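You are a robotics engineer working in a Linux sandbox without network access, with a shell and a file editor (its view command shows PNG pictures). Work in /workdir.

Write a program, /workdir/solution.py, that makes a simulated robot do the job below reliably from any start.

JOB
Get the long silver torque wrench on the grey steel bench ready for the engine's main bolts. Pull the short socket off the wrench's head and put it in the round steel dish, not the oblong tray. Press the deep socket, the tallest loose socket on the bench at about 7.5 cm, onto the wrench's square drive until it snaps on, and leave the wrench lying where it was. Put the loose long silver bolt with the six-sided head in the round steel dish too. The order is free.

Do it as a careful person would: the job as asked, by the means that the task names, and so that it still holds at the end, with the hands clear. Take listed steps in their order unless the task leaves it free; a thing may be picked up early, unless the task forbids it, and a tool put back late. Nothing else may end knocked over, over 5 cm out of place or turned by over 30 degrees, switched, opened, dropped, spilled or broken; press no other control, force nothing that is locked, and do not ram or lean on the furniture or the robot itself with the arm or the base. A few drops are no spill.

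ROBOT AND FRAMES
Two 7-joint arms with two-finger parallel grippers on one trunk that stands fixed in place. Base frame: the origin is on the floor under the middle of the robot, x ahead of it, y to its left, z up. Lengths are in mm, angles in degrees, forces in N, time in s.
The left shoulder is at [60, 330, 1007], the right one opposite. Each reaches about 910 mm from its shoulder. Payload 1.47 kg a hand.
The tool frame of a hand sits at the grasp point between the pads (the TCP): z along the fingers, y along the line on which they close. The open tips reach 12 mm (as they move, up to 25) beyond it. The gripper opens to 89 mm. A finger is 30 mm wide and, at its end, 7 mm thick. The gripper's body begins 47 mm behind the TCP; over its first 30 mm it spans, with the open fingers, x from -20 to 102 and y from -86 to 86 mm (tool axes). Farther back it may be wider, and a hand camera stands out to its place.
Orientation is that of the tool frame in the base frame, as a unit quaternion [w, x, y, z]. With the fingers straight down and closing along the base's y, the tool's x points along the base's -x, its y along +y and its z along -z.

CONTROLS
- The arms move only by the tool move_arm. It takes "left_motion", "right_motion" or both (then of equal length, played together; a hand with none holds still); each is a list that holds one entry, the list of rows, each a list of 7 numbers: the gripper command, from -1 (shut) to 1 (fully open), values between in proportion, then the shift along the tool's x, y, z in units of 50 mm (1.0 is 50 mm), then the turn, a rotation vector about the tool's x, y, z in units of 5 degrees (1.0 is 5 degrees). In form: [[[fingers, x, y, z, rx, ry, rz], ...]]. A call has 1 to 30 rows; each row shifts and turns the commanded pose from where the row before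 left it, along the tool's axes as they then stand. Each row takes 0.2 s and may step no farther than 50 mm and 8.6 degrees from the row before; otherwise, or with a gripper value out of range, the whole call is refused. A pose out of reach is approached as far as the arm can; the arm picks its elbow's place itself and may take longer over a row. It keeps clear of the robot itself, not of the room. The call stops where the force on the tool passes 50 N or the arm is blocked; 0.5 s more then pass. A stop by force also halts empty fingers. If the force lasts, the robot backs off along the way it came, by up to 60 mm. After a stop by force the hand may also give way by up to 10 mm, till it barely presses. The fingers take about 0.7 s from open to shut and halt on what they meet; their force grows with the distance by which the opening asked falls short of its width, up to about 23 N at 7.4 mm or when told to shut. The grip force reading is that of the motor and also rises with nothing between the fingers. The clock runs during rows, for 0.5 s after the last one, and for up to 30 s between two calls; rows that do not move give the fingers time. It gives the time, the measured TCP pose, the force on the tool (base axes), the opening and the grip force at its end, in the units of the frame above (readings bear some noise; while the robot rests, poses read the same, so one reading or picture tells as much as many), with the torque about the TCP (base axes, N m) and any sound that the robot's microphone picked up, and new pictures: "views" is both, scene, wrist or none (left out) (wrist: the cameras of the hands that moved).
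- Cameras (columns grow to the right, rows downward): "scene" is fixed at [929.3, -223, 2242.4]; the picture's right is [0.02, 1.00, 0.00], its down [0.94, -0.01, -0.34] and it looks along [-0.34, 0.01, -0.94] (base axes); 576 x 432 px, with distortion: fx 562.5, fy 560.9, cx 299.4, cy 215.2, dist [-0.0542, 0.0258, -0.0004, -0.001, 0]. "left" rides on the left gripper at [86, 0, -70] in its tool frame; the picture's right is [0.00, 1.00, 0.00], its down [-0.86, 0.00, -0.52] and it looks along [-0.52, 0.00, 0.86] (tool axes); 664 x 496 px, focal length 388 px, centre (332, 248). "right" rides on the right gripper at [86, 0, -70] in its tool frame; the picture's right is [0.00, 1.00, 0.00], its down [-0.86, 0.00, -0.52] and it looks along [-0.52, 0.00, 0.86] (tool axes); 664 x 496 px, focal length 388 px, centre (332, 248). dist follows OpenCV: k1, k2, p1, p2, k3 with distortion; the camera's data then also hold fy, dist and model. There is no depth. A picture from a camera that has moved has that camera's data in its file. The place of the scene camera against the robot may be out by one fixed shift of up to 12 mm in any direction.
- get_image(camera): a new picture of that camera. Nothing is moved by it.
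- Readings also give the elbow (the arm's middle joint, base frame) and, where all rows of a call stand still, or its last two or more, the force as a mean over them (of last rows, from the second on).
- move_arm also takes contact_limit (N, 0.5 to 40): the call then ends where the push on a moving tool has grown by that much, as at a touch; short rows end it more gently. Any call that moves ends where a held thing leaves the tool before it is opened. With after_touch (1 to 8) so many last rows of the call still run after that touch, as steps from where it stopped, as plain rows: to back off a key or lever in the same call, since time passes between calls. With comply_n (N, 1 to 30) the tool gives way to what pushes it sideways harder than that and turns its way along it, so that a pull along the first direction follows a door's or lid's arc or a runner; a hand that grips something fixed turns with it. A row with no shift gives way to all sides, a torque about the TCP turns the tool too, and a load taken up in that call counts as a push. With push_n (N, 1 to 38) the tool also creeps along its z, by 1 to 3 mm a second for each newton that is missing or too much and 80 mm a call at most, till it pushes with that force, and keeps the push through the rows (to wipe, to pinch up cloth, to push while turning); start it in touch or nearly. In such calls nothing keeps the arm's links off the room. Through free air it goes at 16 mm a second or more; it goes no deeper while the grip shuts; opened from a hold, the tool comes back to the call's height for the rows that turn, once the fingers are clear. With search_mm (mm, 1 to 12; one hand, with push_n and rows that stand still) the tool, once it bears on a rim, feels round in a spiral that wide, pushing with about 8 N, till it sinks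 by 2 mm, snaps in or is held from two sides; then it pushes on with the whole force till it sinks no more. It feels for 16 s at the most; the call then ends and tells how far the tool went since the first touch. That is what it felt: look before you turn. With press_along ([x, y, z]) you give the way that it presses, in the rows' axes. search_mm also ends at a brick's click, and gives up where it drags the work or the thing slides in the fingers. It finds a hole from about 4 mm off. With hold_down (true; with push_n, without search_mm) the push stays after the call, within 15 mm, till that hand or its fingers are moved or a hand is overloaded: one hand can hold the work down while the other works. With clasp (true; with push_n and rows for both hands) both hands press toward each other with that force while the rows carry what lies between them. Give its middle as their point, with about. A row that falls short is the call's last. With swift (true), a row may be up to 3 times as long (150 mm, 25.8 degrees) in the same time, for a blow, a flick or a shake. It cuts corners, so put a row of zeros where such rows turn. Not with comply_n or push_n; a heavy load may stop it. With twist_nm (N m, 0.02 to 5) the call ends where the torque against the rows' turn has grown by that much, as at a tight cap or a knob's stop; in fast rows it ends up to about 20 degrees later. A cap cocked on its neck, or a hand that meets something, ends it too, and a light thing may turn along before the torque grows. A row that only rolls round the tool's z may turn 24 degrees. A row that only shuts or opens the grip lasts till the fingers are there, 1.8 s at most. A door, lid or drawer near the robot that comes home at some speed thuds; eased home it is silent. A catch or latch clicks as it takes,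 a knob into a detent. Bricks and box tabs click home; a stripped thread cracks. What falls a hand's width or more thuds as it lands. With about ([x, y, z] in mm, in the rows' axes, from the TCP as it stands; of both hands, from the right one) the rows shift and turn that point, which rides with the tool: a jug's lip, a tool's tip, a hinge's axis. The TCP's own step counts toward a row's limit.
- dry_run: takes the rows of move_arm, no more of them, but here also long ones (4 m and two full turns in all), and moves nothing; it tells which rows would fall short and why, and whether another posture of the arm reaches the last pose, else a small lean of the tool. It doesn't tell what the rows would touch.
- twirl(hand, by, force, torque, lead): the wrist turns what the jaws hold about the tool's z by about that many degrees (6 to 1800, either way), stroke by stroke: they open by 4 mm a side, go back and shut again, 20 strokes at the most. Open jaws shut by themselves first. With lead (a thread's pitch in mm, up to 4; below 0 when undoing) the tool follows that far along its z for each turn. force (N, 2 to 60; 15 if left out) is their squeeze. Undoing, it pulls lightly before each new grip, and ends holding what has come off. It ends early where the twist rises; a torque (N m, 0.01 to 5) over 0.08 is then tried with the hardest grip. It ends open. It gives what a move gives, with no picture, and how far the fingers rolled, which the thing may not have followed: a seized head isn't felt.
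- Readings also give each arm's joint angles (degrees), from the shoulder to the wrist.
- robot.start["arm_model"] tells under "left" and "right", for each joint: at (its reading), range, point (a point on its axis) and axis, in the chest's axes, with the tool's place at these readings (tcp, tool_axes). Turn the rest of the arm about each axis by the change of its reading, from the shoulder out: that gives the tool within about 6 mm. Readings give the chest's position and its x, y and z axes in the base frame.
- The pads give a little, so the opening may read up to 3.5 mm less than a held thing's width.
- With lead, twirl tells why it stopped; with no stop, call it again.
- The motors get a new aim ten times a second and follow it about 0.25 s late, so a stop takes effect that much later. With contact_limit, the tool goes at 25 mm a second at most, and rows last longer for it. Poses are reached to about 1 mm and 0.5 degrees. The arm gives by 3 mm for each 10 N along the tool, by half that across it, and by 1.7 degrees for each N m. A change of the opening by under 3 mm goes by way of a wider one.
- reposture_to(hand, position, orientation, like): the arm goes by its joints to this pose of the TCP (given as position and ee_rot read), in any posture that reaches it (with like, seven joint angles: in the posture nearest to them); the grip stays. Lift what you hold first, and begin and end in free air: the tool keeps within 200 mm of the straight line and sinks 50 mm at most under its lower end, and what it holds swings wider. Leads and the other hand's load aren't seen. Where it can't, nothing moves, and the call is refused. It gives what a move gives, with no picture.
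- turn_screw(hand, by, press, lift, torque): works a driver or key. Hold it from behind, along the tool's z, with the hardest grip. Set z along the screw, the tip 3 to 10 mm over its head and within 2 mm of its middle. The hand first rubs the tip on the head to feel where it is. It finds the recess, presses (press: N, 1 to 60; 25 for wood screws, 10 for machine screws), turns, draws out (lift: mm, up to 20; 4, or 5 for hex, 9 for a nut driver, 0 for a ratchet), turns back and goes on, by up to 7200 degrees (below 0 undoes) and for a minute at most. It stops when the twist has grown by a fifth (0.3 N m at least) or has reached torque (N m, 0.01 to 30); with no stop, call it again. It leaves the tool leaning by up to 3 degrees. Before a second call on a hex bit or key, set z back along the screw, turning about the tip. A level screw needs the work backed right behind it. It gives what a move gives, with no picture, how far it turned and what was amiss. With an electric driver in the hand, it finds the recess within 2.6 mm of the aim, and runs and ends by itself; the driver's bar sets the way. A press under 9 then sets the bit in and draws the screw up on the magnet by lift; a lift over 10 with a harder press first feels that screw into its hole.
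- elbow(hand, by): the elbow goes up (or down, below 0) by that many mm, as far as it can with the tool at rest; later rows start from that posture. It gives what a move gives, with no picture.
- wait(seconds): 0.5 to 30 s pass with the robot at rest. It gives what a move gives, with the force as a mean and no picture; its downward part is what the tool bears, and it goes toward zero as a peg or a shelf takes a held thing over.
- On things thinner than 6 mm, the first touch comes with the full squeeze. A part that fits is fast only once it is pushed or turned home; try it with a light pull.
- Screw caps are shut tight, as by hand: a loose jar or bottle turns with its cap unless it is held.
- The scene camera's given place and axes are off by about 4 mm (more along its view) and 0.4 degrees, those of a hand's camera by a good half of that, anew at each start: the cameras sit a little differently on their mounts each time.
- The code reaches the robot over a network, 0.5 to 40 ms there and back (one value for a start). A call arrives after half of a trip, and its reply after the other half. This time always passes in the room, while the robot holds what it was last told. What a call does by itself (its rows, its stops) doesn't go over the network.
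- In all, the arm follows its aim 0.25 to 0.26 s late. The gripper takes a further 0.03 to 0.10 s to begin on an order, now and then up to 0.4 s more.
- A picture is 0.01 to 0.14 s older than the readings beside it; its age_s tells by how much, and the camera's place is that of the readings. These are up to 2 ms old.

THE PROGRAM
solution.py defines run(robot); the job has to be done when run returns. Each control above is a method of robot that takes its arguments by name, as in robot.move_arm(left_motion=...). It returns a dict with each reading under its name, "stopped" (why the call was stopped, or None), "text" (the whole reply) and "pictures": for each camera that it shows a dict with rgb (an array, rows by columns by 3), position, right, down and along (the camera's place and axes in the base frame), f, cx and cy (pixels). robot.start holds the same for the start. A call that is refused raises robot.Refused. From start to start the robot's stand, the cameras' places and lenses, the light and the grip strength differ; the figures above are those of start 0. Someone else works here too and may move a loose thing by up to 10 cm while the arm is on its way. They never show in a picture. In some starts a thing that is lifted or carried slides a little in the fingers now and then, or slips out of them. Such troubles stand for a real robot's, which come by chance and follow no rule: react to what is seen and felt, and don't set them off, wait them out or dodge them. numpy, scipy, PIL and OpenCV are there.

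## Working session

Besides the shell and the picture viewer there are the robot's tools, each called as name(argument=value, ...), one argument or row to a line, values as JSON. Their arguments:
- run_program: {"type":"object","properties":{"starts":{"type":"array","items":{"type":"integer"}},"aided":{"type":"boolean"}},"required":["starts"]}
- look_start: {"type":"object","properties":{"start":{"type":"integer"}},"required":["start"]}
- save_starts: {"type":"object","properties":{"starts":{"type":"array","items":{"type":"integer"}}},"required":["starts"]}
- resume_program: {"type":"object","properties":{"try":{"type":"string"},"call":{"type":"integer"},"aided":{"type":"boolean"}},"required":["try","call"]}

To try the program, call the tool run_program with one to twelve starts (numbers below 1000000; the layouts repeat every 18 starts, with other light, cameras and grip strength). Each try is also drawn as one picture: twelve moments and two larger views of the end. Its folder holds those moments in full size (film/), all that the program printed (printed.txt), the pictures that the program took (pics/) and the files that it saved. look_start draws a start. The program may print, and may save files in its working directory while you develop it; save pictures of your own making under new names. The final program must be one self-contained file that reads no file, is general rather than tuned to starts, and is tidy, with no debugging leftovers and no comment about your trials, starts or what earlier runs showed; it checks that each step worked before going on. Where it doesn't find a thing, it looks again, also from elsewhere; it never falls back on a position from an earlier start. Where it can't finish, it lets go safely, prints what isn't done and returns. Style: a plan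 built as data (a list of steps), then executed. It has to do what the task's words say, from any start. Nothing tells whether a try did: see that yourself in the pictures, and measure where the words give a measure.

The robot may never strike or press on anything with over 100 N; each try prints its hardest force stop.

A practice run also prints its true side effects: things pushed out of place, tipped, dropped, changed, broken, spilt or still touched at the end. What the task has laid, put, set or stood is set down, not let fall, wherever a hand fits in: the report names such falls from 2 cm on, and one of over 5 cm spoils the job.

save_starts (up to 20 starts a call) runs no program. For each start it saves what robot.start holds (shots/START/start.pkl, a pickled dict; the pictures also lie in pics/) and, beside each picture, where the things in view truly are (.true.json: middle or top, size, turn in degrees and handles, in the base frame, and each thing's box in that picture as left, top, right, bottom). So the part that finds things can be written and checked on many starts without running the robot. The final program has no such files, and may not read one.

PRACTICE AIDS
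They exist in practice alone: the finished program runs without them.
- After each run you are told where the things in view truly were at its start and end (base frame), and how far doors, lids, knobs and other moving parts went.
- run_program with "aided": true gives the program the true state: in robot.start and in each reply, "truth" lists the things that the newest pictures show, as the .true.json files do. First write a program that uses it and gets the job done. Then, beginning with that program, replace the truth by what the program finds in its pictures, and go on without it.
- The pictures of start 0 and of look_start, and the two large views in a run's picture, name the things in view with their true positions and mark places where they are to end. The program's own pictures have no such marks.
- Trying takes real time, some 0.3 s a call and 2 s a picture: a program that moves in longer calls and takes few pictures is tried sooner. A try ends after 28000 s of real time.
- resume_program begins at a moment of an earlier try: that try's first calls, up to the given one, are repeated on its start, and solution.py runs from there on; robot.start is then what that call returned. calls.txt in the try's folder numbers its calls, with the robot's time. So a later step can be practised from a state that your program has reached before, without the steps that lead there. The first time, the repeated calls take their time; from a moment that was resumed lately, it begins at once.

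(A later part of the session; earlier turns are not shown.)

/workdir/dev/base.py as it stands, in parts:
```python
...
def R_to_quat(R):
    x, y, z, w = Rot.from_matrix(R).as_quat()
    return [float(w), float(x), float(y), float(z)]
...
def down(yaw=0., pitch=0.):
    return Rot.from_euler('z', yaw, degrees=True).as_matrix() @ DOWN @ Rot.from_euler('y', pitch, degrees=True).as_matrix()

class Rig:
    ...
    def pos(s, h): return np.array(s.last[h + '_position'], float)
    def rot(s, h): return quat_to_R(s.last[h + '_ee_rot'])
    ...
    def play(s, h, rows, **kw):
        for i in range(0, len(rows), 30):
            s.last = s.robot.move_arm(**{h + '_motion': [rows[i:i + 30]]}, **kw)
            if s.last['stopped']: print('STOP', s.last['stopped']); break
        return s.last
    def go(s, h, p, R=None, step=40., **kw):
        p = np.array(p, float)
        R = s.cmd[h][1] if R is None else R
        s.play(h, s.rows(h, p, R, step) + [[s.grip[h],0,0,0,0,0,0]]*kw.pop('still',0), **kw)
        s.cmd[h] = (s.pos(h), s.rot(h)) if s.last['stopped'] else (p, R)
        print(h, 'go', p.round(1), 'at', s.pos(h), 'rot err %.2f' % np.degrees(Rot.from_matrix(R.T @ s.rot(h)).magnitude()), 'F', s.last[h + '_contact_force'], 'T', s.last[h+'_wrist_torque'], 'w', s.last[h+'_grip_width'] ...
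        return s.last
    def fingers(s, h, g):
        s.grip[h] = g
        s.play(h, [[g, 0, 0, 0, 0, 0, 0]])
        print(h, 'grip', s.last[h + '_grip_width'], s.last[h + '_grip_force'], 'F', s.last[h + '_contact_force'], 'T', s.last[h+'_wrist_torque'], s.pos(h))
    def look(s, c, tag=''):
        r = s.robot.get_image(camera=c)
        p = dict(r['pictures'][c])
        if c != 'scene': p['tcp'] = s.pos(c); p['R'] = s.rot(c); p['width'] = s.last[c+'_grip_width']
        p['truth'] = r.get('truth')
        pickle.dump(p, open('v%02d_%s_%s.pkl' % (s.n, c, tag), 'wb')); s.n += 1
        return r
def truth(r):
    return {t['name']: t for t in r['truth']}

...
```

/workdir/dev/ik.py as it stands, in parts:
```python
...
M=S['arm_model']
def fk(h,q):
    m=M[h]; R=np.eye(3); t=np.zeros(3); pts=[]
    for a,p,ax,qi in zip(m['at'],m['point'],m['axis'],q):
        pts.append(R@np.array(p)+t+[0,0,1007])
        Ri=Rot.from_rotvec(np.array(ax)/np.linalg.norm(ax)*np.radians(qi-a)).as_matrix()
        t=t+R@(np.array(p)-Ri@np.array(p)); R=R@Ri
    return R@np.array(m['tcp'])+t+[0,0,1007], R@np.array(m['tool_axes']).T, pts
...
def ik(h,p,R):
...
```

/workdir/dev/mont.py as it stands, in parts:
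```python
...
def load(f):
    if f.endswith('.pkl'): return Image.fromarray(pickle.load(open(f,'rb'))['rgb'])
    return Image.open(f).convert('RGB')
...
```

```bash
cd /workdir; cat dev/base.py > solution.py; cat >> solution.py <<'EOF'

def show(r, names=('torque wrench','socket','deep socket','spare main bolt')):
    for t in r['truth']:
        if t['name'] in names and t['centre'][0]<800: print('   ', t['name'], t['centre'], t['yaw'], t['tilt'])
def sync(g,h):
    g.play(h, [[g.grip[h],0,0,0,0,0,0]]*2)
    g.cmd[h]=(g.pos(h), g.rot(h))
def run(robot):
    g = Rig(robot)
    T = truth(robot.start)
    s = np.array(T['torque wrench']['centre'])+[0,153,27]
    g.go('right', [560, -350, 1050], down(90))
    g.fingers('right', -1)
    g.go('right', [s[0], s[1]-130, 870], down(90), still=2)
    az = np.degrees(np.arctan2(s[1]-330, s[0]-60))
    R = down(az+180, 45)
    g.go('left', [520, 100, 1050], down(90, 15))
    g.grip['left']=0.1
    tcp = np.array([s[0], s[1], 850.]) - 6*R[:,2]
    g.go('left', tcp+[0,0,60], R, still=2)
    g.go('right', [s[0], s[1]-130, 840], contact_limit=4)
    g.last = robot.move_arm(right_motion=[[[-1,0,0,0,0,0,0]]*6], push_n=28, hold_down=True)
    g.go('left', tcp, R, step=15, still=2)
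    g.fingers('left', -1)
    for z in [5,10,13,16,18,20,22,24,26,28,30,33,36]:
        g.go('left', tcp+[0,0,z], step=4, still=3); print('   mean', g.last.get('left_mean force'), 'right F', g.last['right_contact_force'], g.pos('right'))
        if g.pos('left')[2] > tcp[2]+12 or g.last['stopped']: break
    show(g.look('left', 'pulled'))
EOF
```

```text
(no output)
```

run_program(
  starts=[1],
  aided=true,
)

```text
start 1: the program ran to its end; ended at 20 s after 13 calls; force stops 0; side effects: socket is still touched; picture: runs/006_start1/film.png
truly, at the start (base frame, mm): torque wrench middle [660.0, -253.0, 818.0], turned -90.0 degrees; spare main bolt middle [569.0, 362.0, 808.0], turned 0.0 degrees; steel parts dish middle [559.0, -315.0, 821.0], turned -90.0 degrees; deep socket middle [570.0, -180.0, 837.0], turned -90.0 degrees; socket middle [660.0, -100.0, 845.0], turned -90.0 degrees; torque setting grip middle [660.0, -491.0, 815.0], turned to 200.0 degrees (shut 0.0, open 300.0)
truly, at the end (base frame, mm): torque wrench middle [660.0, -253.0, 827.0], turned -90.0 degrees; spare main bolt middle [569.0, 362.0, 808.0], turned 0.0 degrees; steel parts dish middle [559.0, -315.0, 821.0], turned -90.0 degrees; socket middle [660.0, -101.0, 858.0], turned -90.0 degrees; deep socket middle [570.0, -180.0, 837.0], turned -90.0 degrees; fastener drawer middle [691.0, -295.0, 682.0], slid to 0.0 (shut 0.0, open 360.0); new valve lifter middle [935.0, -150.0, 824.0], turned -90.0 degrees; moly paste tin middle [960.0, -80.0, 814.0], turned -90.0 degrees; torque setting grip middle [660.0, -491.0, 816.0], turned to 200.0 degrees (shut 0.0, open 300.0); main bearing shell middle [937.0, 70.0, 810.0], turned 0.0 degrees; socket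 middle [945.0, -270.0, 820.0], turned -90.0 degrees; paste brush middle [820.0, 212.0, 805.0], turned -85.0 degrees; socket middle [945.0, -320.0, 820.0], turned -90.0 degrees; main bearing shell middle [936.0, 164.0, 810.0], turned 15.0 degrees; gasket drawer middle [691.0, 275.0, 682.0], slid to 0.0 (shut 0.0, open 360.0); bolt tray middle [1060.0, -210.0, 812.0], turned -88.0 degrees
truly, parts that move: torque setting grip turns from 0 (shut) to 300 (open) degrees: 200 at the start, 200 to 200 on the way, 200 at the end; fastener drawer slides from 0 (shut) to 360 (open) mm: 0 at the start, 0 to 0 on the way, 0 at the end; gasket drawer slides from 0 (shut) to 360 (open) mm: 0 at the start, 0 to 0 on the way, 0 at the end
54 F [-0.4, -0.3, 1.5] T [-0.01, 0.01, -0.02] w 88.7 [147.5, -101.3, -27.0, 101.5, -91.5, 153.4, -175.2] t 2.2 ['right hand out of reach, approached as far as the arm can: row 8 (row 8: joint 7 at its end (1 is at the shoulder); short by 7.0 mm and 3.0 degrees)']
right grip 0.2 19.3 F [-0.3, 0.1, 1.1] T [0.0, 0.02, 0.0] [ 501.9 -304.7 1055.3]
right go [ 660. -230.  870.] at [ 504.  -303.4 1051.3] rot err 33.54 F [-0.1, 0.1, -0.8] T [-0.04, 0.0, -0.01] w 0.2 [147.2, -101.3, -27.7, 101.5, -91.8, 152.9, -175.6] t 4.3 ['right hand out of reach, approached as far as the arm can: row 1 (row 1: joint 7 at its end (1 is at the shoulder); short by 36.0 mm and 0.0 degrees)']
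left go [ 520.  100. 1050.] at [ 519.1  100.6 1049. ] rot err 0.18 F [-0.5, 0.1, -0.7] T [-0.05, -0.03, 0.0] w 88.9 [38.1, 1.8, -17.8, 103.6, 15.5, 69.9, -74.5] t 7.3 []
left go [656.6 -97.5 914.2] at [656.3 -95.6 912.3] rot err 0.17 F [-0.7, 0.4, 0.1] T [-0.02, 0.03, -0.05] w 48.7 [51.0, 35.7, -13.7, 97.5, 43.8, 3.7, -35.1] t 9.8 []
right go [ 660. -230.  840.] at [ 503.  -304.  1026.3] rot err 33.95 F [-0.4, 0.9, 0.2] T [0.01, 0.0, 0.01] w 0.2 [140.7, -102.4, -34.2, 105.6, -88.5, 146.9, -175.3] t 11.2 ['right hand out of reach, approached as far as the arm can: row 1 (row 1: joint 7 at its end (1 is at the shoulder); short by 6.0 mm and 0.0 degrees)']
left go [656.6 -97.5 854.2] at [656.9 -96.4 853. ] rot err 0.11 F [0.8, 0.8, -0.5] T [0.0, -0.01, 0.03] w 48.7 [42.6, 41.9, -2.0, 96.2, 46.1, -4.2, -41.2] t 14.1 []
left grip 25.8 27.8 F [-0.5, -0.5, 0.7] T [-0.02, -0.05, -0.01] [656.5 -96.9 853.1]
left go [656.6 -97.5 859.2] at [656.9 -97.4 855.7] rot err 0.33 F [-0.7, -1.3, -8.8] T [0.1, 0.07, -0.04] w 25.8 [43.8, 41.6, -3.5, 96.1, 45.8, -3.2, -40.4] t 16.5 []
   mean [-0.39, -0.5, -7.83] right F [0.3, 0.6, 0.0] [ 502.2 -304.6 1011.5]
left go [656.6 -97.5 864.2] at [656.7 -97.  864.9] rot err 0.47 F [-0.1, 1.1, -7.8] T [0.57, 0.03, 0.07] w 25.8 [45.3, 40.6, -5.6, 96.5, 45.5, -2.2, -39.1] t 19.0 []
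   mean [0.05, 0.42, -8.77] right F [-0.8, 0.4, -0.6] [ 502.2 -304.6 1011.6]
left go [656.6 -97.5 867.2] at [656.8 -98.3 867. ] rot err 0.21 F [-0.4, 0.7, -9.3] T [0.64, -0.02, 0.28] w 25.8 [45.0, 40.5, -5.1, 96.5, 45.7, -2.5, -39.2] t 20.3 []
   mean [0.36, 0.84, -8.94] right F [0.1, 0.0, 0.3] [ 502.2 -304.6 1011.6]
    torque wrench [660.0, -253.0, 827.0] -90.0 2
    spare main bolt [569.0, 362.0, 808.0] 0.0 86
    socket [660.0, -101.0, 858.0] -90.0 2
    deep socket [570.0, -180.0, 837.0] -90.0 0
```

```bash
cd /workdir; python3 -c "
import pickle
for i in range(18):
    s=pickle.load(open(f'shots/{i}/start.pkl','rb'))
    print(i,s['left_joint angles'],s['right_joint angles'],s['left_elbow'],s['right_elbow'])
"
cat dev/base.py > solution.py; cat >> solution.py <<'EOF'

def show(r, names=('torque wrench','socket','deep socket','spare main bolt')):
    for t in r['truth']:
        if t['name'] in names and t['centre'][0]<800: print('   ', t['name'], t['centre'], t['yaw'], t['tilt'])
def sync(g,h):
    g.play(h, [[g.grip[h],0,0,0,0,0,0]]*2)
    g.cmd[h]=(g.pos(h), g.rot(h))
def run(robot):
    g = Rig(robot)
    T = truth(robot.start)
    s = np.array(T['torque wrench']['centre'])+[0,153,27]
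    g.last = robot.reposture_to(hand='right', position=[480,-330,1100], orientation=R_to_quat(down(180)), like=[0,0,0,90,0,90,0]); print(g.last['text'])
    sync(g,'right')
    g.go('right', [560, -350, 1050], down(90))
    g.fingers('right', -1)
    g.go('right', [s[0], s[1]-130, 870], down(90), still=2)
    az = np.degrees(np.arctan2(s[1]-330, s[0]-60))
    R = down(az+180, 35)
    g.last = robot.reposture_to(hand='left', position=[480,200,1100], orientation=R_to_quat(down(160)), like=[20,0,0,90,0,90,0]); print(g.last['text'])
    sync(g,'left')
    g.grip['left']=0.1
    tcp = np.array([s[0], s[1], 850.]) - 6*R[:,2]
    g.go('left', tcp+[0,0,60], R, still=2)
    g.go('right', [s[0], s[1]-130, 840], contact_limit=4)
    g.last = robot.move_arm(right_motion=[[[-1,0,0,0,0,0,0]]*6], push_n=28, hold_down=True)
    g.go('left', tcp, R, step=15, still=2)
    g.fingers('left', -1)
    for z in [5,10,13,16,18,20,22,24,26,28,30,33,36]:
        g.go('left', tcp+[0,0,z], step=4, still=3); print('   mean', g.last.get('left_mean force'), 'right F', g.last['right_contact_force'], g.pos('right'))
        if g.pos('left')[2] > tcp[2]+12 or g.last['stopped']: break
    show(g.look('left', 'pulled'))
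EOF
```

```text
0 [33.9, -9.2, 5.9, 107.8, 1.0, 81.4, -140.4] [-31.7, -17.0, -25.9, 112.9, -7.4, 82.6, 124.4] [58.2, 322.6, 1303.8] [13.2, -329.1, 1301.8]
1 [50.3, -16.3, -12.0, 109.2, -3.4, 86.8, -141.0] [76.7, -37.1, -43.6, 121.9, -24.6, 87.1, -139.1] [47.0, 363.6, 1303.1] [60.9, -482.0, 1264.8]
2 [7.4, 5.2, 23.8, 87.9, -2.1, 87.4, -148.8] [87.2, -49.2, -49.7, 118.5, -35.5, 96.8, -135.3] [131.3, 297.7, 1294.9] [90.8, -530.4, 1222.1]
3 [37.3, -5.8, 4.9, 103.7, 0.5, 82.1, -137.9] [-61.7, -28.6, 39.2, 117.0, 17.7, 86.1, 152.6] [77.3, 311.8, 1304.2] [39.7, -219.1, 1284.1]
4 [36.7, -10.8, 1.8, 102.9, 0.3, 87.9, -141.5] [73.5, -47.3, -38.9, 121.9, -27.7, 97.2, -139.0] [53.0, 330.6, 1305.8] [41.0, -515.9, 1233.1]
5 [32.7, -13.9, 14.0, 101.9, 3.3, 91.5, -133.6] [64.8, -38.2, -24.4, 114.3, -15.0, 101.0, -137.7] [37.0, 333.3, 1304.3] [17.9, -473.6, 1265.7]
6 [23.0, 8.7, 17.3, 81.8, -2.6, 89.9, -139.8] [-63.8, -29.1, 32.7, 112.9, 15.3, 92.1, 146.1] [142.0, 279.0, 1288.6] [40.6, -222.4, 1283.1]
7 [35.2, -12.5, 2.9, 114.5, 0.6, 78.0, -142.1] [74.6, -41.1, -43.1, 126.4, -26.8, 86.5, -138.8] [49.6, 333.7, 1305.0] [53.1, -494.6, 1252.1]
8 [23.2, 6.7, 15.0, 82.1, -1.7, 91.4, -142.0] [72.6, -45.9, -40.1, 125.1, -27.6, 92.8, -139.3] [133.1, 283.7, 1291.5] [39.0, -513.8, 1239.2]
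9 [50.2, -16.2, -11.8, 112.3, -3.3, 83.6, -140.8] [75.7, -43.6, -39.1, 116.2, -26.2, 99.3, -139.3] [46.8, 362.2, 1302.6] [49.2, -508.8, 1247.0]
10 [42.2, -14.0, 5.4, 99.5, 1.3, 94.5, -132.5] [-62.4, -25.9, 49.1, 117.6, 19.6, 80.6, 160.3] [42.6, 340.3, 1304.1] [49.0, -227.0, 1286.4]
11 [71.4, -14.0, -39.7, 112.3, -9.1, 78.7, -145.7] [65.6, -35.7, -25.0, 113.4, -14.5, 99.4, -137.6] [84.2, 371.4, 1300.5] [27.6, -459.5, 1274.3]
12 [43.3, -8.4, -2.2, 106.8, -0.3, 81.6, -138.9] [74.9, -42.3, -40.9, 121.4, -26.2, 92.8, -139.1] [71.6, 323.7, 1305.7] [50.3, -499.8, 1251.4]
13 [36.5, -2.8, 6.1, 89.6, 0.3, 93.3, -137.4] [63.9, -40.5, -23.8, 115.9, -15.5, 101.7, -137.9] [87.1, 301.4, 1303.3] [11.4, -475.2, 1261.6]
14 [34.6, -11.0, 4.4, 111.9, 0.8, 79.0, -141.3] [73.5, -45.1, -39.4, 121.5, -26.9, 95.7, -139.4] [55.5, 326.1, 1306.7] [43.6, -511.5, 1244.2]
15 [42.9, -7.0, -1.2, 103.8, -0.1, 83.2, -138.2] [-41.6, -13.9, -13.8, 102.5, -3.3, 91.0, 124.9] [77.2, 320.3, 1303.9] [35.5, -326.5, 1304.0]
16 [14.7, 2.4, 19.2, 82.7, -0.8, 95.0, -146.3] [-34.5, -16.4, -20.2, 115.3, -5.7, 80.2, 127.0] [116.7, 299.9, 1295.4] [21.1, -325.0, 1301.0]
17 [40.1, -11.9, 8.3, 97.4, 1.7, 94.4, -131.6] [-56.0, -35.6, 39.4, 123.1, 21.7, 86.2, 156.3] [47.7, 327.3, 1306.0] [10.8, -199.0, 1268.5]
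```

run_program(
  starts=[1],
  aided=true,
)

```text
start 1: the program ran to its end; ended at 34 s after 20 calls; force stops 0; side effects: torque wrench is still touched; socket is still touched; picture: runs/007_start1/film.png
truly, at the start (base frame, mm): torque wrench middle [660.0, -253.0, 818.0], turned -90.0 degrees; spare main bolt middle [569.0, 362.0, 808.0], turned 0.0 degrees; steel parts dish middle [559.0, -315.0, 821.0], turned -90.0 degrees; deep socket middle [570.0, -180.0, 837.0], turned -90.0 degrees; socket middle [660.0, -100.0, 845.0], turned -90.0 degrees; torque setting grip middle [660.0, -491.0, 815.0], turned to 200.0 degrees (shut 0.0, open 300.0)
truly, at the end (base frame, mm): torque wrench middle [662.0, -251.0, 818.0], turned -90.0 degrees; spare main bolt middle [569.0, 362.0, 808.0], turned 0.0 degrees; steel parts dish middle [559.0, -315.0, 821.0], turned -90.0 degrees; socket middle [661.0, -100.0, 866.0], turned -90.0 degrees; deep socket middle [570.0, -180.0, 837.0], turned -90.0 degrees; fastener drawer middle [691.0, -295.0, 682.0], slid to 0.0 (shut 0.0, open 360.0); torque setting grip middle [663.0, -488.0, 814.0], turned to 200.2 degrees (shut 0.0, open 300.0); new valve lifter middle [935.0, -150.0, 824.0], turned -90.0 degrees; socket middle [945.0, -270.0, 820.0], turned -90.0 degrees; socket middle [945.0, -320.0, 820.0], turned -90.0 degrees; moly paste tin middle [960.0, -80.0, 814.0], turned -90.0 degrees; main bearing shell middle [937.0, 70.0, 810.0], turned 0.0 degrees; paste brush middle [820.0, 212.0, 805.0], turned -85.0 degrees; main bearing shell middle [936.0, 164.0, 810.0], turned 15.0 degrees; bolt tray middle [1060.0, -210.0, 812.0], turned -88.0 degrees; gasket drawer middle [691.0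, 275.0, 682.0], slid to 0.0 (shut 0.0, open 360.0)
truly, parts that move: torque setting grip turns from 0 (shut) to 300 (open) degrees: 200 at the start, 200 to 200.2 on the way, 200.2 at the end; fastener drawer slides from 0 (shut) to 360 (open) mm: 0 at the start, 0 to 0 on the way, 0 at the end; gasket drawer slides from 0 (shut) to 360 (open) mm: 0 at the start, 0 to 0 on the way, 0 at the end
ool got
right go [ 660. -230.  840.] at [ 658.5 -227.8  850.1] rot err 0.36 F [-0.5, 0.8, 0.2] T [0.01, -0.02, -0.02] w 0.0 [6.9, 33.3, 3.4, 90.5, -2.0, 56.5, 100.8] t 19.8 ["stopped in row 1 (right hand): the force on the tool changed by as much as was asked; the commanded pose now lies on the row's line, as far along as the tool got"]
left go [657.2 -98.  854.9] at [657.7 -97.8 854.2] rot err 0.32 F [1.0, 0.2, 0.1] T [0.01, 0.02, 0.0] w 48.9 [33.1, 40.9, 2.5, 93.1, -5.7, 11.0, 4.4] t 24.0 []
left grip 25.7 27.5 F [-0.3, -1.5, -0.2] T [-0.03, 0.0, -0.04] [657.3 -97.7 854. ]
left go [657.2 -98.  859.9] at [657.4 -97.6 854. ] rot err 0.28 F [0.9, -2.4, -7.1] T [-0.09, -0.12, -0.01] w 25.7 [33.1, 40.8, 2.5, 93.3, -5.8, 10.8, 4.4] t 26.4 []
   mean [1.7, -2.34, -6.92] right F [-11.5, -2.2, 27.9] [ 660.4 -227.8  849.9]
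left go [657.2 -98.  864.9] at [657.6 -97.5 854.1] rot err 0.19 F [5.7, -4.5, -12.2] T [-0.16, -0.22, -0.04] w 25.7 [33.0, 40.8, 2.6, 93.1, -5.7, 11.2, 4.4] t 27.9 []
   mean [4.83, -4.96, -12.18] right F [-10.8, -1.7, 27.6] [ 660.7 -227.2  849.7]
left go [657.2 -98.  867.9] at [657.3 -96.4 854. ] rot err 0.59 F [7.8, -5.1, -15.1] T [-0.09, -0.11, 0.04] w 25.7 [33.1, 40.7, 2.5, 93.1, -5.7, 11.7, 4.5] t 29.2 []
   mean [7.47, -4.93, -15.25] right F [-10.7, -0.6, 27.4] [ 660.9 -226.4  850. ]
left go [657.2 -98.  870.9] at [657.1 -95.7 854.1] rot err 0.71 F [8.9, -5.4, -18.6] T [-0.13, -0.18, 0.08] w 25.7 [33.1, 40.6, 2.4, 93.2, -5.7, 11.9, 4.5] t 30.5 []
   mean [8.18, -5.33, -18.24] right F [-10.5, 0.0, 28.0] [ 660.8 -225.5  849.8]
left go [657.2 -98.  872.9] at [657.2 -95.6 854.2] rot err 0.84 F [7.4, -5.5, -20.2] T [-0.07, -0.15, 0.03] w 25.7 [33.1, 40.6, 2.5, 93.0, -5.7, 12.2, 4.5] t 31.9 []
   mean [7.54, -5.22, -19.96] right F [-9.8, -0.8, 28.0] [ 660.8 -225.5  849.8]
left go [657.2 -98.  874.9] at [657.1 -95.4 854.2] rot err 0.93 F [7.8, -6.1, -21.2] T [-0.07, -0.15, 0.06] w 25.7 [33.0, 40.6, 2.5, 93.0, -5.7, 12.3, 4.5] t 33.2 []
   mean [7.6, -5.34, -21.01] right F [-11.1, 0.3, 27.8] [ 660.9 -225.2  849.8]
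left go [657.2 -98.  876.9] at [657.6 -97.9 875.7] rot err 0.37 F [-0.4, -1.2, -1.1] T [0.02, -0.02, 0.0] w 25.7 [32.9, 38.8, 2.8, 92.9, -5.6, 13.2, 4.3] t 34.5 ['heard: pop']
   mean [-0.25, 0.12, -0.34] right F [-8.9, 0.5, 28.2] [ 661.7 -225.1  850. ]
    torque wrench [662.0, -251.0, 818.0] -90.0 0
    spare main bolt [569.0, 362.0, 808.0] 0.0 86
    socket [661.0, -100.0, 866.0] -90.0 1
    deep socket [570.0, -180.0, 837.0] -90.0 0
```

```bash
cd /workdir; d=$(ls -d runs/*|tail -1); cat $d/printed.txt | grep -v -E "^(chest|left_(ee|wrist|grip|cont)|right_(ee|grip|cont|wrist))" | cut -c1-230
```

```text
clock: 3.5
left_position: [378.5, 100.3, 1113.7]
left_joint angles: [50.3, -16.3, -12.0, 109.2, -3.4, 86.7, -141.0]
left_elbow: [47.0, 363.6, 1303.1]
right_position: [480.7, -330.4, 1100.3]
right_joint angles: [1.0, -11.1, -0.9, 106.9, -0.2, 84.0, 0.3]
right_elbow: [56.3, -331.7, 1304.9]
right go [ 560. -350. 1050.] at [ 559.3 -349.5 1050.2] rot err 0.23 F [0.1, -0.2, 0.5] T [0.01, 0.0, 0.02] w 88.7 [-2.5, 4.1, 0.2, 98.3, 0.2, 77.8, 87.6] t 7.3 []
right grip 0.0 19.6 F [0.6, 0.2, -0.4] T [0.0, 0.0, -0.02] [ 559.1 -349.6 1050.1]
right go [ 660. -230.  870.] at [ 658.9 -227.6  871.8] rot err 0.23 F [-0.5, -0.6, -0.7] T [0.0, 0.01, -0.03] w 0.0 [6.7, 31.8, 3.7, 89.2, -1.9, 59.3, 100.8] t 10.7 []
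clock: 14.1
left_position: [480.1, 200.4, 1100.5]
left_joint angles: [21.5, -7.2, -4.0, 102.9, -0.5, 84.3, -2.6]
left_elbow: [75.5, 327.6, 1304.3]
right_position: [658.4, -228.1, 871.8]
right_joint angles: [6.7, 31.7, 3.7, 89.4, -1.9, 59.2, 100.8]
right_elbow: [257.6, -303.7, 1230.5]
left go [657.2 -98.  914.9] at [657.9 -97.7 915.4] rot err 0.37 F [0.3, 0.5, -0.8] T [0.0, 0.01, 0.0] w 48.9 [32.5, 34.9, 3.5, 92.1, -5.1, 17.9, 3.7] t 18.0 []
STOP stopped in row 1 (right hand): the force on the tool changed by as much as was asked; the commanded pose now lies on the row's line, as far along as the tool got
right go [ 660. -230.  840.] at [ 658.5 -227.8  850.1] rot err 0.36 F [-0.5, 0.8, 0.2] T [0.01, -0.02, -0.02] w 0.0 [6.9, 33.3, 3.4, 90.5, -2.0, 56.5, 100.8] t 19.8 ["stopped in row 1 (right hand): the force on the tool changed by
left go [657.2 -98.  854.9] at [657.7 -97.8 854.2] rot err 0.32 F [1.0, 0.2, 0.1] T [0.01, 0.02, 0.0] w 48.9 [33.1, 40.9, 2.5, 93.1, -5.7, 11.0, 4.4] t 24.0 []
left grip 25.7 27.5 F [-0.3, -1.5, -0.2] T [-0.03, 0.0, -0.04] [657.3 -97.7 854. ]
left go [657.2 -98.  859.9] at [657.4 -97.6 854. ] rot err 0.28 F [0.9, -2.4, -7.1] T [-0.09, -0.12, -0.01] w 25.7 [33.1, 40.8, 2.5, 93.3, -5.8, 10.8, 4.4] t 26.4 []
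   mean [1.7, -2.34, -6.92] right F [-11.5, -2.2, 27.9] [ 660.4 -227.8  849.9]
left go [657.2 -98.  864.9] at [657.6 -97.5 854.1] rot err 0.19 F [5.7, -4.5, -12.2] T [-0.16, -0.22, -0.04] w 25.7 [33.0, 40.8, 2.6, 93.1, -5.7, 11.2, 4.4] t 27.9 []
   mean [4.83, -4.96, -12.18] right F [-10.8, -1.7, 27.6] [ 660.7 -227.2  849.7]
left go [657.2 -98.  867.9] at [657.3 -96.4 854. ] rot err 0.59 F [7.8, -5.1, -15.1] T [-0.09, -0.11, 0.04] w 25.7 [33.1, 40.7, 2.5, 93.1, -5.7, 11.7, 4.5] t 29.2 []
   mean [7.47, -4.93, -15.25] right F [-10.7, -0.6, 27.4] [ 660.9 -226.4  850. ]
left go [657.2 -98.  870.9] at [657.1 -95.7 854.1] rot err 0.71 F [8.9, -5.4, -18.6] T [-0.13, -0.18, 0.08] w 25.7 [33.1, 40.6, 2.4, 93.2, -5.7, 11.9, 4.5] t 30.5 []
   mean [8.18, -5.33, -18.24] right F [-10.5, 0.0, 28.0] [ 660.8 -225.5  849.8]
left go [657.2 -98.  872.9] at [657.2 -95.6 854.2] rot err 0.84 F [7.4, -5.5, -20.2] T [-0.07, -0.15, 0.03] w 25.7 [33.1, 40.6, 2.5, 93.0, -5.7, 12.2, 4.5] t 31.9 []
   mean [7.54, -5.22, -19.96] right F [-9.8, -0.8, 28.0] [ 660.8 -225.5  849.8]
left go [657.2 -98.  874.9] at [657.1 -95.4 854.2] rot err 0.93 F [7.8, -6.1, -21.2] T [-0.07, -0.15, 0.06] w 25.7 [33.0, 40.6, 2.5, 93.0, -5.7, 12.3, 4.5] t 33.2 []
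   mean [7.6, -5.34, -21.01] right F [-11.1, 0.3, 27.8] [ 660.9 -225.2  849.8]
left go [657.2 -98.  876.9] at [657.6 -97.9 875.7] rot err 0.37 F [-0.4, -1.2, -1.1] T [0.02, -0.02, 0.0] w 25.7 [32.9, 38.8, 2.8, 92.9, -5.6, 13.2, 4.3] t 34.5 ['heard: pop']
   mean [-0.25, 0.12, -0.34] right F [-8.9, 0.5, 28.2] [ 661.7 -225.1  850. ]
    torque wrench [662.0, -251.0, 818.0] -90.0 0
    spare main bolt [569.0, 362.0, 808.0] 0.0 86
    socket [661.0, -100.0, 866.0] -90.0 1
    deep socket [570.0, -180.0, 837.0] -90.0 0
```

```bash
cd /workdir; cat > dev/stat.py <<'EOF'
import sys; sys.path.insert(0,'/workdir/dev')
from ik import *
LIM=np.array([50,50,30,30,30,20,20.])
def frames(h,q):
    m=M[h]; R=np.eye(3); t=np.zeros(3); pts=[]; axs=[]
    for a,p,ax,qi in zip(m['at'],m['point'],m['axis'],q):
        ax=np.array(ax)/np.linalg.norm(ax)
        pts.append(R@np.array(p)+t+[0,0,1007]); axs.append(R@ax)
        Ri=Rot.from_rotvec(ax*np.radians(qi-a)).as_matrix()
        t=t+R@(np.array(p)-Ri@np.array(p)); R=R@Ri
    return np.array(pts)/1000,np.array(axs),(R@np.array(m['tcp'])+t+[0,0,1007])/1000
def torques(h,q,F):
    P,A,tcp=frames(h,q)
    com=[P[0],P[1]+(P[2]-P[1])*0.44,P[3]*0.9+P[2]*0.1,P[3]+(P[4]-P[3])*0.38,P[4]+(P[3]-P[4])*0.24,P[5]*0.3+P[6]*0.7+(P[6]-tcp)*0.45,P[6]*0.7+tcp*0.3]
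    mass=[2.38,1.87,1.64,1.73,1.32,1.325,1.2]
    tau=np.zeros(7)
    for j in range(7):
        for k in range(j,7): tau[j]+=A[j]@np.cross(com[k]-P[j],[0,0,9.81*mass[k]])
        tau[j]+=A[j]@np.cross(tcp-P[j],F)
    return tau
def cap(h,q,inward=0.,l2=50):
    P,A,tcp=frames(h,q); d=P[0]-tcp; d[2]=0; d/=np.linalg.norm(d)
    lim=LIM.copy(); lim[1]=l2
    t0=torques(h,q,d*inward); t1=torques(h,q,d*inward+[0,0,1])-t0
    f=(lim-t0*np.sign(t1))/np.abs(t1+1e-12)
    return f.min(),f.argmin()+1
def ik3(h,p,R,j3,q0):
    lo,hi=np.array(M[h]['range']).T
    def f(q):
        pp,RR,_=fk(h,q)
        return np.r_[pp-p,200*Rot.from_matrix(R.T@RR).as_rotvec(),q[2]-j3]
    r=least_squares(f,q0,bounds=(lo,hi)); return np.linalg.norm(r.fun),r.x
if __name__=='__main__':
    q=[45.0,55.9,-6.1,61.9,7.2,34.1,-3.5]
    print(torques('left',q,np.array([-9.4,4.9,18.1])), cap('left',q,10.6))
    print(cap('left',[33.0,40.6,2.5,93.0,-5.7,12.3,4.5],9.3))
    print('right',cap('right',[10.4,34.2,2.6,87.3,-1.7,59.0,13.7],0))
    for y in (-200,-100):
      az=np.degrees(np.arctan2(y-330,600))
      for t in (30,45,60):
        for da in (-20,0,20):
          R=down(az+180+da,t); p=np.array([660,y,850])-6*R[:,2]
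          e,q=ik('left',p,R); out=[]
          for sgn in (1,-1):
            qq=q.copy()
            for j3 in (0,20,40,60,80,100):
                e,qq=ik3('left',p,R,sgn*j3,qq); c=cap('left',qq,10)
                out.append('%d:%.0f/%d%s'%(sgn*j3,c[0],c[1],'!' if e>1 else ''))
          print(y,t,da,' '.join(out))
EOF
mv dev/stat.py dev/statics.py; python3 dev/statics.py
```

```text
[ 2.00676585e+00 -5.00755479e+01 -7.27799737e-01 -2.28312409e+01
  1.51395593e-01 -3.63056728e+00 -1.06852826e-04] (np.float64(18.092943952824953), np.int64(2))
(np.float64(25.95217008765503), np.int64(2))
right (np.float64(30.610487526452758), np.int64(2))
-200 30 -20 0:17/2 20:18/2 40:20/2 60:23/2 80:24/2 100:24/2 0:17/2 -20:18/2 -40:19/2 -60:21/2 -80:23/2 -100:23/2
-200 30 0 0:18/2 20:19/2 40:21/2 60:23/2 80:25/2 100:25/2 0:18/2 -20:19/2 -40:21/2 -60:23/2 -80:25/2 -100:25/2
-200 30 20 0:17/2 20:18/2 40:19/2 60:21/2 80:23/2 100:23/2 0:17/2 -20:18/2 -40:20/2 -60:23/2 -80:24/2 -100:24/2
-200 45 -20 0:20/2 20:21/2 40:25/2 60:30/2 80:24/3 100:25/3 0:20/2 -20:21/2 -40:23/2 -60:27/2 -80:29/3 -100:28/3
-200 45 0 0:20/2 20:22/2 40:25/2 60:30/2 80:24/3 100:24/3 0:20/2 -20:22/2 -40:25/2 -60:30/2 -80:24/3 -100:24/3
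-200 45 20 0:20/2 20:21/2 40:23/2 60:27/2 80:29/3 100:28/3 0:20/2 -20:21/2 -40:25/2 -60:30/2 -80:24/3 -100:25/3
-200 60 -20 0:18/2 20:18/2 40:19/2! 60:21/2! 80:23/2! 100:25/2! 0:18/2 -20:18/2 -40:18/2 -60:18/2 -80:18/2 -100:18/2
-200 60 0 0:21/2 20:22/2 40:23/2 60:25/2 80:26/2 100:25/2 0:21/2 -20:22/2 -40:23/2 -60:25/2 -80:26/2 -100:25/2
-200 60 20 0:18/2 20:18/2 40:18/2 60:18/2 80:18/2 100:18/2 0:18/2 -20:18/2 -40:19/2! -60:21/2! -80:23/2! -100:25/2!
-100 30 -20 0:24/2 20:27/2 40:32/2 60:36/3 80:24/3 100:23/3 0:24/2 -20:26/2 -40:30/2 -60:36/2 -80:27/3 -100:25/3
-100 30 0 0:25/2 20:27/2 40:32/2 60:38/3 80:24/3 100:23/3 0:25/2 -20:27/2 -40:32/2 -60:38/3 -80:24/3 -100:23/3
-100 30 20 0:24/2 20:26/2 40:30/2 60:36/2 80:27/3 100:25/3 0:24/2 -20:27/2 -40:32/2 -60:36/3 -80:24/3 -100:23/3
-100 45 -20 0:26/2 20:28/2 40:37/2 60:29/3 80:19/3 100:20/3 0:26/2 -20:28/2 -40:34/2 -60:39/3 -80:23/3 -100:22/3
-100 45 0 0:27/2 20:27/2! 40:26/2 60:28/2 80:30/2 100:29/2 0:27/2 -20:27/2! -40:26/2 -60:28/2 -80:30/2 -100:29/2
-100 45 20 0:26/2 20:28/2 40:34/2 60:39/3 80:23/3 100:22/3 0:26/2 -20:28/2 -40:37/2 -60:29/3 -80:19/3 -100:20/3
-100 60 -20 0:27/2 20:28/2 40:33/2 60:36/2! 80:26/3 100:26/3 0:27/2 -20:29/2 -40:35/2 -60:37/3 -80:20/3 -100:25/3
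-100 60 0 0:28/2 20:29/2 40:33/2 60:38/2 80:30/3 100:31/3 0:28/2 -20:29/2 -40:33/2 -60:38/2 -80:30/3 -100:31/3
-100 60 20 0:26/2 20:25/2 40:27/2 60:29/2 80:30/2 100:30/2 0:26/2 -20:31/2 -40:39/2 -60:35/3 -80:26/3 -100:26/3
```

```bash
cd /workdir; cat > /tmp/t.py <<'EOF'
import sys; sys.path.insert(0,'/workdir/dev')
from statics import *
for y in (-200,-150,-100):
  az=np.degrees(np.arctan2(y-330,600))
  for t in (35,40,45):
    R=down(az+180,t); p=np.array([660,y,850])-6*R[:,2]
    e,q=ik('left',p,R)
    for sgn in (1,-1):
        qq=q.copy()
        for j3 in (10,20,30,40,50,60):
            e,qq=ik3('left',p,R,sgn*j3,qq); c=cap('left',qq,10)
            if j3 in(50,60): print(y,t,sgn*j3,round(c[0],1),c[1],qq.round(0),(frames('left',qq)[0][3]*1000).round(0))
EOF
python3 /tmp/t.py
```

```text
-200 35 50 24.3 2 [ 13.  66.  50.  66. -68.  37.  32.] [ 325.  229. 1097.]
-200 35 60 25.9 2 [  9.  70.  60.  65. -78.  42.  34.] [ 334.  240. 1081.]
-200 35 -50 24.3 2 [ 70.  66. -50.  66.  68.  37. -32.] [ 193.   79. 1097.]
-200 35 -60 25.9 2 [ 74.  70. -60.  65.  78.  42. -34.] [ 183.   69. 1080.]
-200 40 50 26.2 2 [ 10.  65.  50.  70. -76.  31.  39.] [ 329.  241. 1099.]
-200 40 60 28.2 2 [  6.  70.  60.  70. -86.  37.  41.] [ 338.  253. 1081.]
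-200 40 -50 26.2 2 [ 73.  65. -50.  70.  76.  31. -39.] [ 181.   74. 1099.]
-200 40 -60 28.2 2 [ 77.  70. -60.  70.  86.  37. -41.] [ 171.   64. 1081.]
-200 45 50 27.6 2 [  8.  65.  50.  73. -87.  26.  49.] [ 332.  250. 1098.]
-200 45 60 30.1 2 [  4.  71.  60.  73. -95.  32.  48.] [ 341.  263. 1079.]
-200 45 -50 27.6 2 [ 75.  65. -50.  73.  87.  26. -49.] [ 173.   70. 1098.]
-200 45 -60 30.1 2 [ 79.  71. -60.  73.  95.  32. -48.] [ 161.   59. 1079.]
-150 35 50 30.9 2 [  4.  60.  50.  78. -71.  33.  38.] [ 326.  269. 1125.]
-150 35 60 33.7 2 [  0.  65.  60.  77. -80.  40.  40.] [ 337.  284. 1105.]
-150 35 -50 30.9 2 [ 73.  60. -50.  78.  71.  33. -38.] [ 178.   84. 1125.]
-150 35 -60 33.7 2 [ 77.  65. -60.  77.  81.  40. -40.] [ 166.   70. 1105.]
-150 40 50 32.8 2 [  2.  60.  50.  81. -80.  28.  46.] [ 328.  278. 1125.]
-150 40 60 34.3 3 [ -2.  66.  60.  81. -89.  35.  47.] [ 339.  295. 1104.]
-150 40 -50 32.8 2 [ 75.  60. -50.  81.  80.  28. -46.] [ 169.   80. 1125.]
-150 40 -60 34.3 3 [ 79.  66. -60.  81.  89.  35. -47.] [ 156.   65. 1104.]
-150 45 50 34.3 2 [  1.  60.  50.  83. -92.  24.  57.] [ 330.  285. 1123.]
-150 45 60 32.4 3 [  -4.   66.   60.   83. -100.   31.   56.] [ 341.  303. 1101.]
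-150 45 -50 34.3 2 [ 76.  60. -50.  83.  92.  24. -57.] [ 163.   76. 1123.]
-150 45 -60 32.4 3 [ 81.  66. -60.  83. 100.  31. -56.] [ 148.   62. 1101.]
-100 35 50 37.9 2 [ -3.  55.  50.  87. -73.  30.  43.] [ 320.  302. 1148.]
-100 35 60 35.9 3 [ -8.  61.  60.  87. -82.  37.  45.] [ 333.  321. 1126.]
-100 35 -50 37.9 2 [ 74.  55. -50.  87.  73.  30. -43.] [ 170.   92. 1148.]
-100 35 -60 35.9 3 [ 79.  61. -60.  87.  82.  37. -45.] [ 156.   75. 1126.]
-100 40 50 39.9 2 [ -4.  55.  50.  89. -84.  26.  52.] [ 322.  310. 1147.]
-100 40 60 34.2 3 [-10.  61.  60.  89. -92.  33.  53.] [ 333.  330. 1125.]
-100 40 -50 39.9 2 [ 76.  55. -50.  89.  84.  26. -52.] [ 163.   88. 1147.]
-100 40 -60 34.1 3 [ 81.  61. -60.  89.  92.  33. -53.] [ 148.   71. 1125.]
-100 45 50 27.0 2 [  15.   60.   50.   69.   98.  -35. -127.] [ 310.  221. 1126.]
-100 45 60 28.4 2 [  11.   64.   60.   70.   89.  -40. -126.] [ 321.  232. 1110.]
-100 45 -50 27.0 2 [ 56.  60. -50.  69. -98. -35. 127.] [ 244.  128. 1125.]
-100 45 -60 28.4 2 [ 60.  64. -60.  70. -89. -40. 126.] [ 237.  114. 1110.]
```

```bash
cd /workdir; cat dev/base.py > solution.py; cat >> solution.py <<'EOF'

def show(r, names=('torque wrench','socket','deep socket','spare main bolt')):
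    for t in r['truth']:
        if t['name'] in names and t['centre'][0]<800: print('   ', t['name'], t['centre'], t['yaw'], t['tilt'])
def sync(g,h):
    g.play(h, [[g.grip[h],0,0,0,0,0,0]]*2)
    g.cmd[h]=(g.pos(h), g.rot(h))
def run(robot):
    g = Rig(robot)
    T = truth(robot.start)
    s = np.array(T['torque wrench']['centre'])+[0,153,27]
    d = s+[-90,-80,-8]
    g.last = robot.reposture_to(hand='right', position=[480,-330,1100], orientation=R_to_quat(down(180)), like=[0,0,0,90,0,90,0])
    sync(g,'right')
    g.go('right', [560, -350, 1050], down(90))
    g.fingers('right', -1)
    g.go('right', [s[0], s[1]-130, 870], down(90), still=2)
    az = np.degrees(np.arctan2(s[1]-330, s[0]-60))
    R = down(az+180, 44)
    tcp = np.array([s[0], s[1], 851.]) - 6*R[:,2]
    g.last = robot.reposture_to(hand='left', position=[480,200,1100], orientation=R_to_quat(down(160)), like=[20,0,0,90,0,90,0])
    g.last = robot.reposture_to(hand='left', position=list(map(float,tcp+[-50,50,130])), orientation=R_to_quat(R), like=[4,60,58,80,-95,32,48]); print(g.last['left_joint angles'])
    sync(g,'left')
    g.grip['left']=0.1
    g.go('left', tcp+[0,0,60], R, still=2)
    g.look('left','above')
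    g.go('right', [s[0], s[1]-130, 840], contact_limit=4)
    g.last = robot.move_arm(right_motion=[[[-1,0,0,0,0,0,0]]*6], push_n=28, hold_down=True)
    g.go('left', tcp, R, step=15, still=2)
    g.look('left','pre'); g.look('scene')
    g.fingers('left', -1)
    for z in [5,10,15,18,20,22,24,26,28,30,33,36,40]:
        g.go('left', tcp+[0,0,z], step=4, still=3); print('   mean', g.last.get('left_mean force'), 'right F', g.last['right_contact_force'], g.pos('right'))
        if g.pos('left')[2] > tcp[2]+12 or g.last['stopped']: break
    show(g.look('left', 'pulled'))
    if g.pos('left')[2] < tcp[2]+12: return
    g.go('left', tcp+[0,0,30])
    g.go('left', tcp+[-40,120,30])
    g.go('left', tcp+[-40,120,-15])
    g.go('left', tcp+[-40,120,-35], contact_limit=3)
    g.fingers('left', 0.1)
    g.go('left', tcp+[-40,120,60])
    show(g.look('left','set'))
    g.go('left', [450, 250, 1050], down(160, 15))
    g.cmd['right']=(g.pos('right'), g.rot('right'))
    g.go('right', [s[0], s[1]-150, 990])
    sync(g,'right')
    g.fingers('right', 1)
    R = down(180, 31.2)
    def over(p, h, R):
        return np.array([p[0], p[1], p[2]+h]) - R@[86,0,-70]
    g.go('right', over([660,s[1],837],200,R), R, still=2); r=g.look('right','drive'); show(r)
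    w = truth(r)['torque wrench']; s[:2] = np.array(w['centre'][:2])+[0,153]
    R = down(180)
    g.grip['right']=0.1
    g.go('right', [570,d[1],920], R, still=2); g.look('right','deep2')
    sync(g,'right')
    g.go('right', [570,d[1],860], R, step=15, still=2)
    g.fingers('right', -1); g.look('right','deepheld')
    g.go('right', [570,d[1],910], R, step=15, still=2)
    g.go('right', [s[0],s[1],910], R, step=15, still=2); show(g.look('right','overdrive'))
    g.go('right', [s[0],s[1],902], R, step=15, still=2)
    g.go('right', [s[0],s[1],870], R, contact_limit=4)
    show(g.look('right','touch'))
    g.last = robot.move_arm(right_motion=[[[-1,0,0,0,0,0,0]]*6], push_n=25, search_mm=4); print(g.last['text'])
    show(g.look('right','pressed'))
    g.cmd['right']=(g.pos('right'), g.rot('right'))
    p=g.pos('right')
    for z in (0,3,6,9,12): g.go('right', p+[0,0,z], still=3)
    g.go('right', p+[0,0,3], still=3)
    g.fingers('right', 0.1)
    g.go('right', p+[0,0,70], still=3)
    show(g.look('right','end'))
EOF
```

```text
(no output)
```

run_program(
  starts=[0],
  aided=true,
)

```text
start 0: the program ran to its end; ended at 77 s after 57 calls; force stops 0; side effects: none; picture: runs/008_start0/film.png
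truly, at the start (base frame, mm): torque wrench middle [660.0, -353.0, 818.0], turned -90.0 degrees; spare main bolt middle [569.0, 262.0, 808.0], turned 0.0 degrees; steel parts dish middle [559.0, -415.0, 821.0], turned -90.0 degrees; socket middle [660.0, -200.0, 845.0], turned -90.0 degrees; deep socket middle [570.0, -280.0, 837.0], turned -90.0 degrees
truly, at the end (base frame, mm): torque wrench middle [665.0, -352.0, 818.0], turned -91.0 degrees; spare main bolt middle [569.0, 262.0, 808.0], turned 0.0 degrees; steel parts dish middle [559.0, -415.0, 821.0], turned -90.0 degrees; deep socket middle [668.0, -199.0, 862.0], turned -90.0 degrees; socket middle [624.0, -79.0, 820.0], turned -90.0 degrees; new valve lifter middle [935.0, -250.0, 824.0], turned -90.0 degrees; moly paste tin middle [960.0, -180.0, 814.0], turned -90.0 degrees; main bearing shell middle [937.0, -30.0, 810.0], turned 0.0 degrees; socket middle [945.0, -370.0, 820.0], turned -90.0 degrees; paste brush middle [820.0, 112.0, 805.0], turned -85.0 degrees; socket middle [945.0, -420.0, 820.0], turned -90.0 degrees; main bearing shell middle [936.0, 64.0, 810.0], turned 15.0 degrees; torque setting grip middle [662.0, -590.0, 815.0], turned to 200.1 degrees (shut 0.0, open 300.0)
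truly, parts that move: torque setting grip turns from 0 (shut) to 300 (open) degrees: 200 at the start, 200 to 200.2 on the way, 200.1 at the end; fastener drawer slides from 0 (shut) to 360 (open) mm: 0 at the start, 0 to 0 on the way, 0 at the end; gasket drawer slides from 0 (shut) to 360 (open) mm: 0 at the start, 0 to 0 on the way, 0 at the end
ip_width: 49.0
left_grip_force: 0.0
left_joint angles: [-97.6, 51.4, 130.1, 129.9, -43.4, 76.0, 27.2]
left_elbow: [70.4, 544.3, 1214.9]
right_position: [665.4, -198.6, 883.8]
right_ee_rot: [0.0, 1.0, -0.001, 0.003]
right_contact_force: [-0.2, 0.0, 0.4]
right_mean force: [-2.63, -1.26, 6.84]
right_wrist_torque: [0.0, -0.01, -0.01]
right_grip_width: 25.2
right_grip_force: 22.7
right_joint angles: [4.5, 33.4, 10.2, 85.2, -6.4, 61.7, 16.1]
right_elbow: [259.6, -304.9, 1218.7]
right joints allow a turn about the tool's z of: [170.0, -210.0]
the right tool went since the first touch: [3.0, 0.7, -12.4]
chest position: [0.1, 0.0, 1007.0]
chest axes: [[1.0, 0.0, -0.0001], [0.0, 1.0, 0.0], [0.0001, 0.0, 1.0]]
heard: snap
stopped in row 6 (right hand): it sank and bears again, or is held from two sides; the commanded pose is now the measured one
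    torque wrench [665.0, -352.0, 818.0] -91.0 0
    spare main bolt [569.0, 262.0, 808.0] 0.0 86
    deep socket [667.0, -199.0, 862.0] -90.0 0
    socket [624.0, -79.0, 820.0] -90.0 0
right go [ 665.4 -198.6  883.8] at [ 665.4 -198.6  883.8] rot err 0.00 F [0.3, 0.0, 0.4] T [0.02, -0.03, 0.01] w 25.2 [4.5, 33.4, 10.2, 85.2, -6.4, 61.6, 16.1] t 66.6 []
right go [ 665.4 -198.6  886.8] at [ 665.1 -198.6  883.9] rot err 0.11 F [-0.1, 1.2, -7.5] T [0.01, 0.0, 0.04] w 25.2 [4.5, 33.4, 10.2, 85.1, -6.4, 61.8, 16.1] t 67.9 []
right go [ 665.4 -198.6  889.8] at [ 665.6 -199.3  886.5] rot err 0.36 F [0.2, -0.7, -9.9] T [0.16, -0.02, -0.02] w 25.2 [4.3, 33.2, 10.3, 85.0, -6.0, 62.0, 15.8] t 69.2 []
right go [ 665.4 -198.6  892.8] at [ 666.6 -197.8  889.5] rot err 0.71 F [0.1, 0.0, -9.4] T [0.39, 0.01, -0.05] w 25.2 [4.2, 33.3, 10.4, 84.4, -5.7, 62.5, 15.8] t 70.5 []
right go [ 665.4 -198.6  895.8] at [ 666.7 -198.5  892.7] rot err 1.04 F [0.0, 1.0, -10.8] T [0.54, -0.02, -0.07] w 25.2 [4.0, 33.0, 10.5, 84.3, -5.4, 62.7, 15.4] t 71.8 []
right go [ 665.4 -198.6  886.8] at [ 666.4 -198.8  884.3] rot err 0.11 F [-0.2, 1.4, -8.3] T [-0.04, -0.02, 0.0] w 25.2 [4.6, 33.6, 10.1, 84.8, -6.4, 61.9, 16.1] t 73.1 []
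right grip 48.9 0.0 F [-1.2, 0.0, 0.0] T [-0.02, 0.02, 0.0] [ 666.6 -198.7  883.8]
right go [ 665.4 -198.6  953.8] at [ 665.3 -197.6  953.9] rot err 0.11 F [0.6, 0.4, -0.2] T [0.01, 0.0, 0.01] w 48.9 [4.9, 30.6, 10.3, 78.0, -5.7, 71.6, 15.7] t 77.0 []
    torque wrench [665.0, -352.0, 818.0] -91.0 0
    spare main bolt [569.0, 262.0, 808.0] 0.0 86
    deep socket [668.0, -199.0, 862.0] -90.0 0
    socket [624.0, -79.0, 820.0] -90.0 0
```

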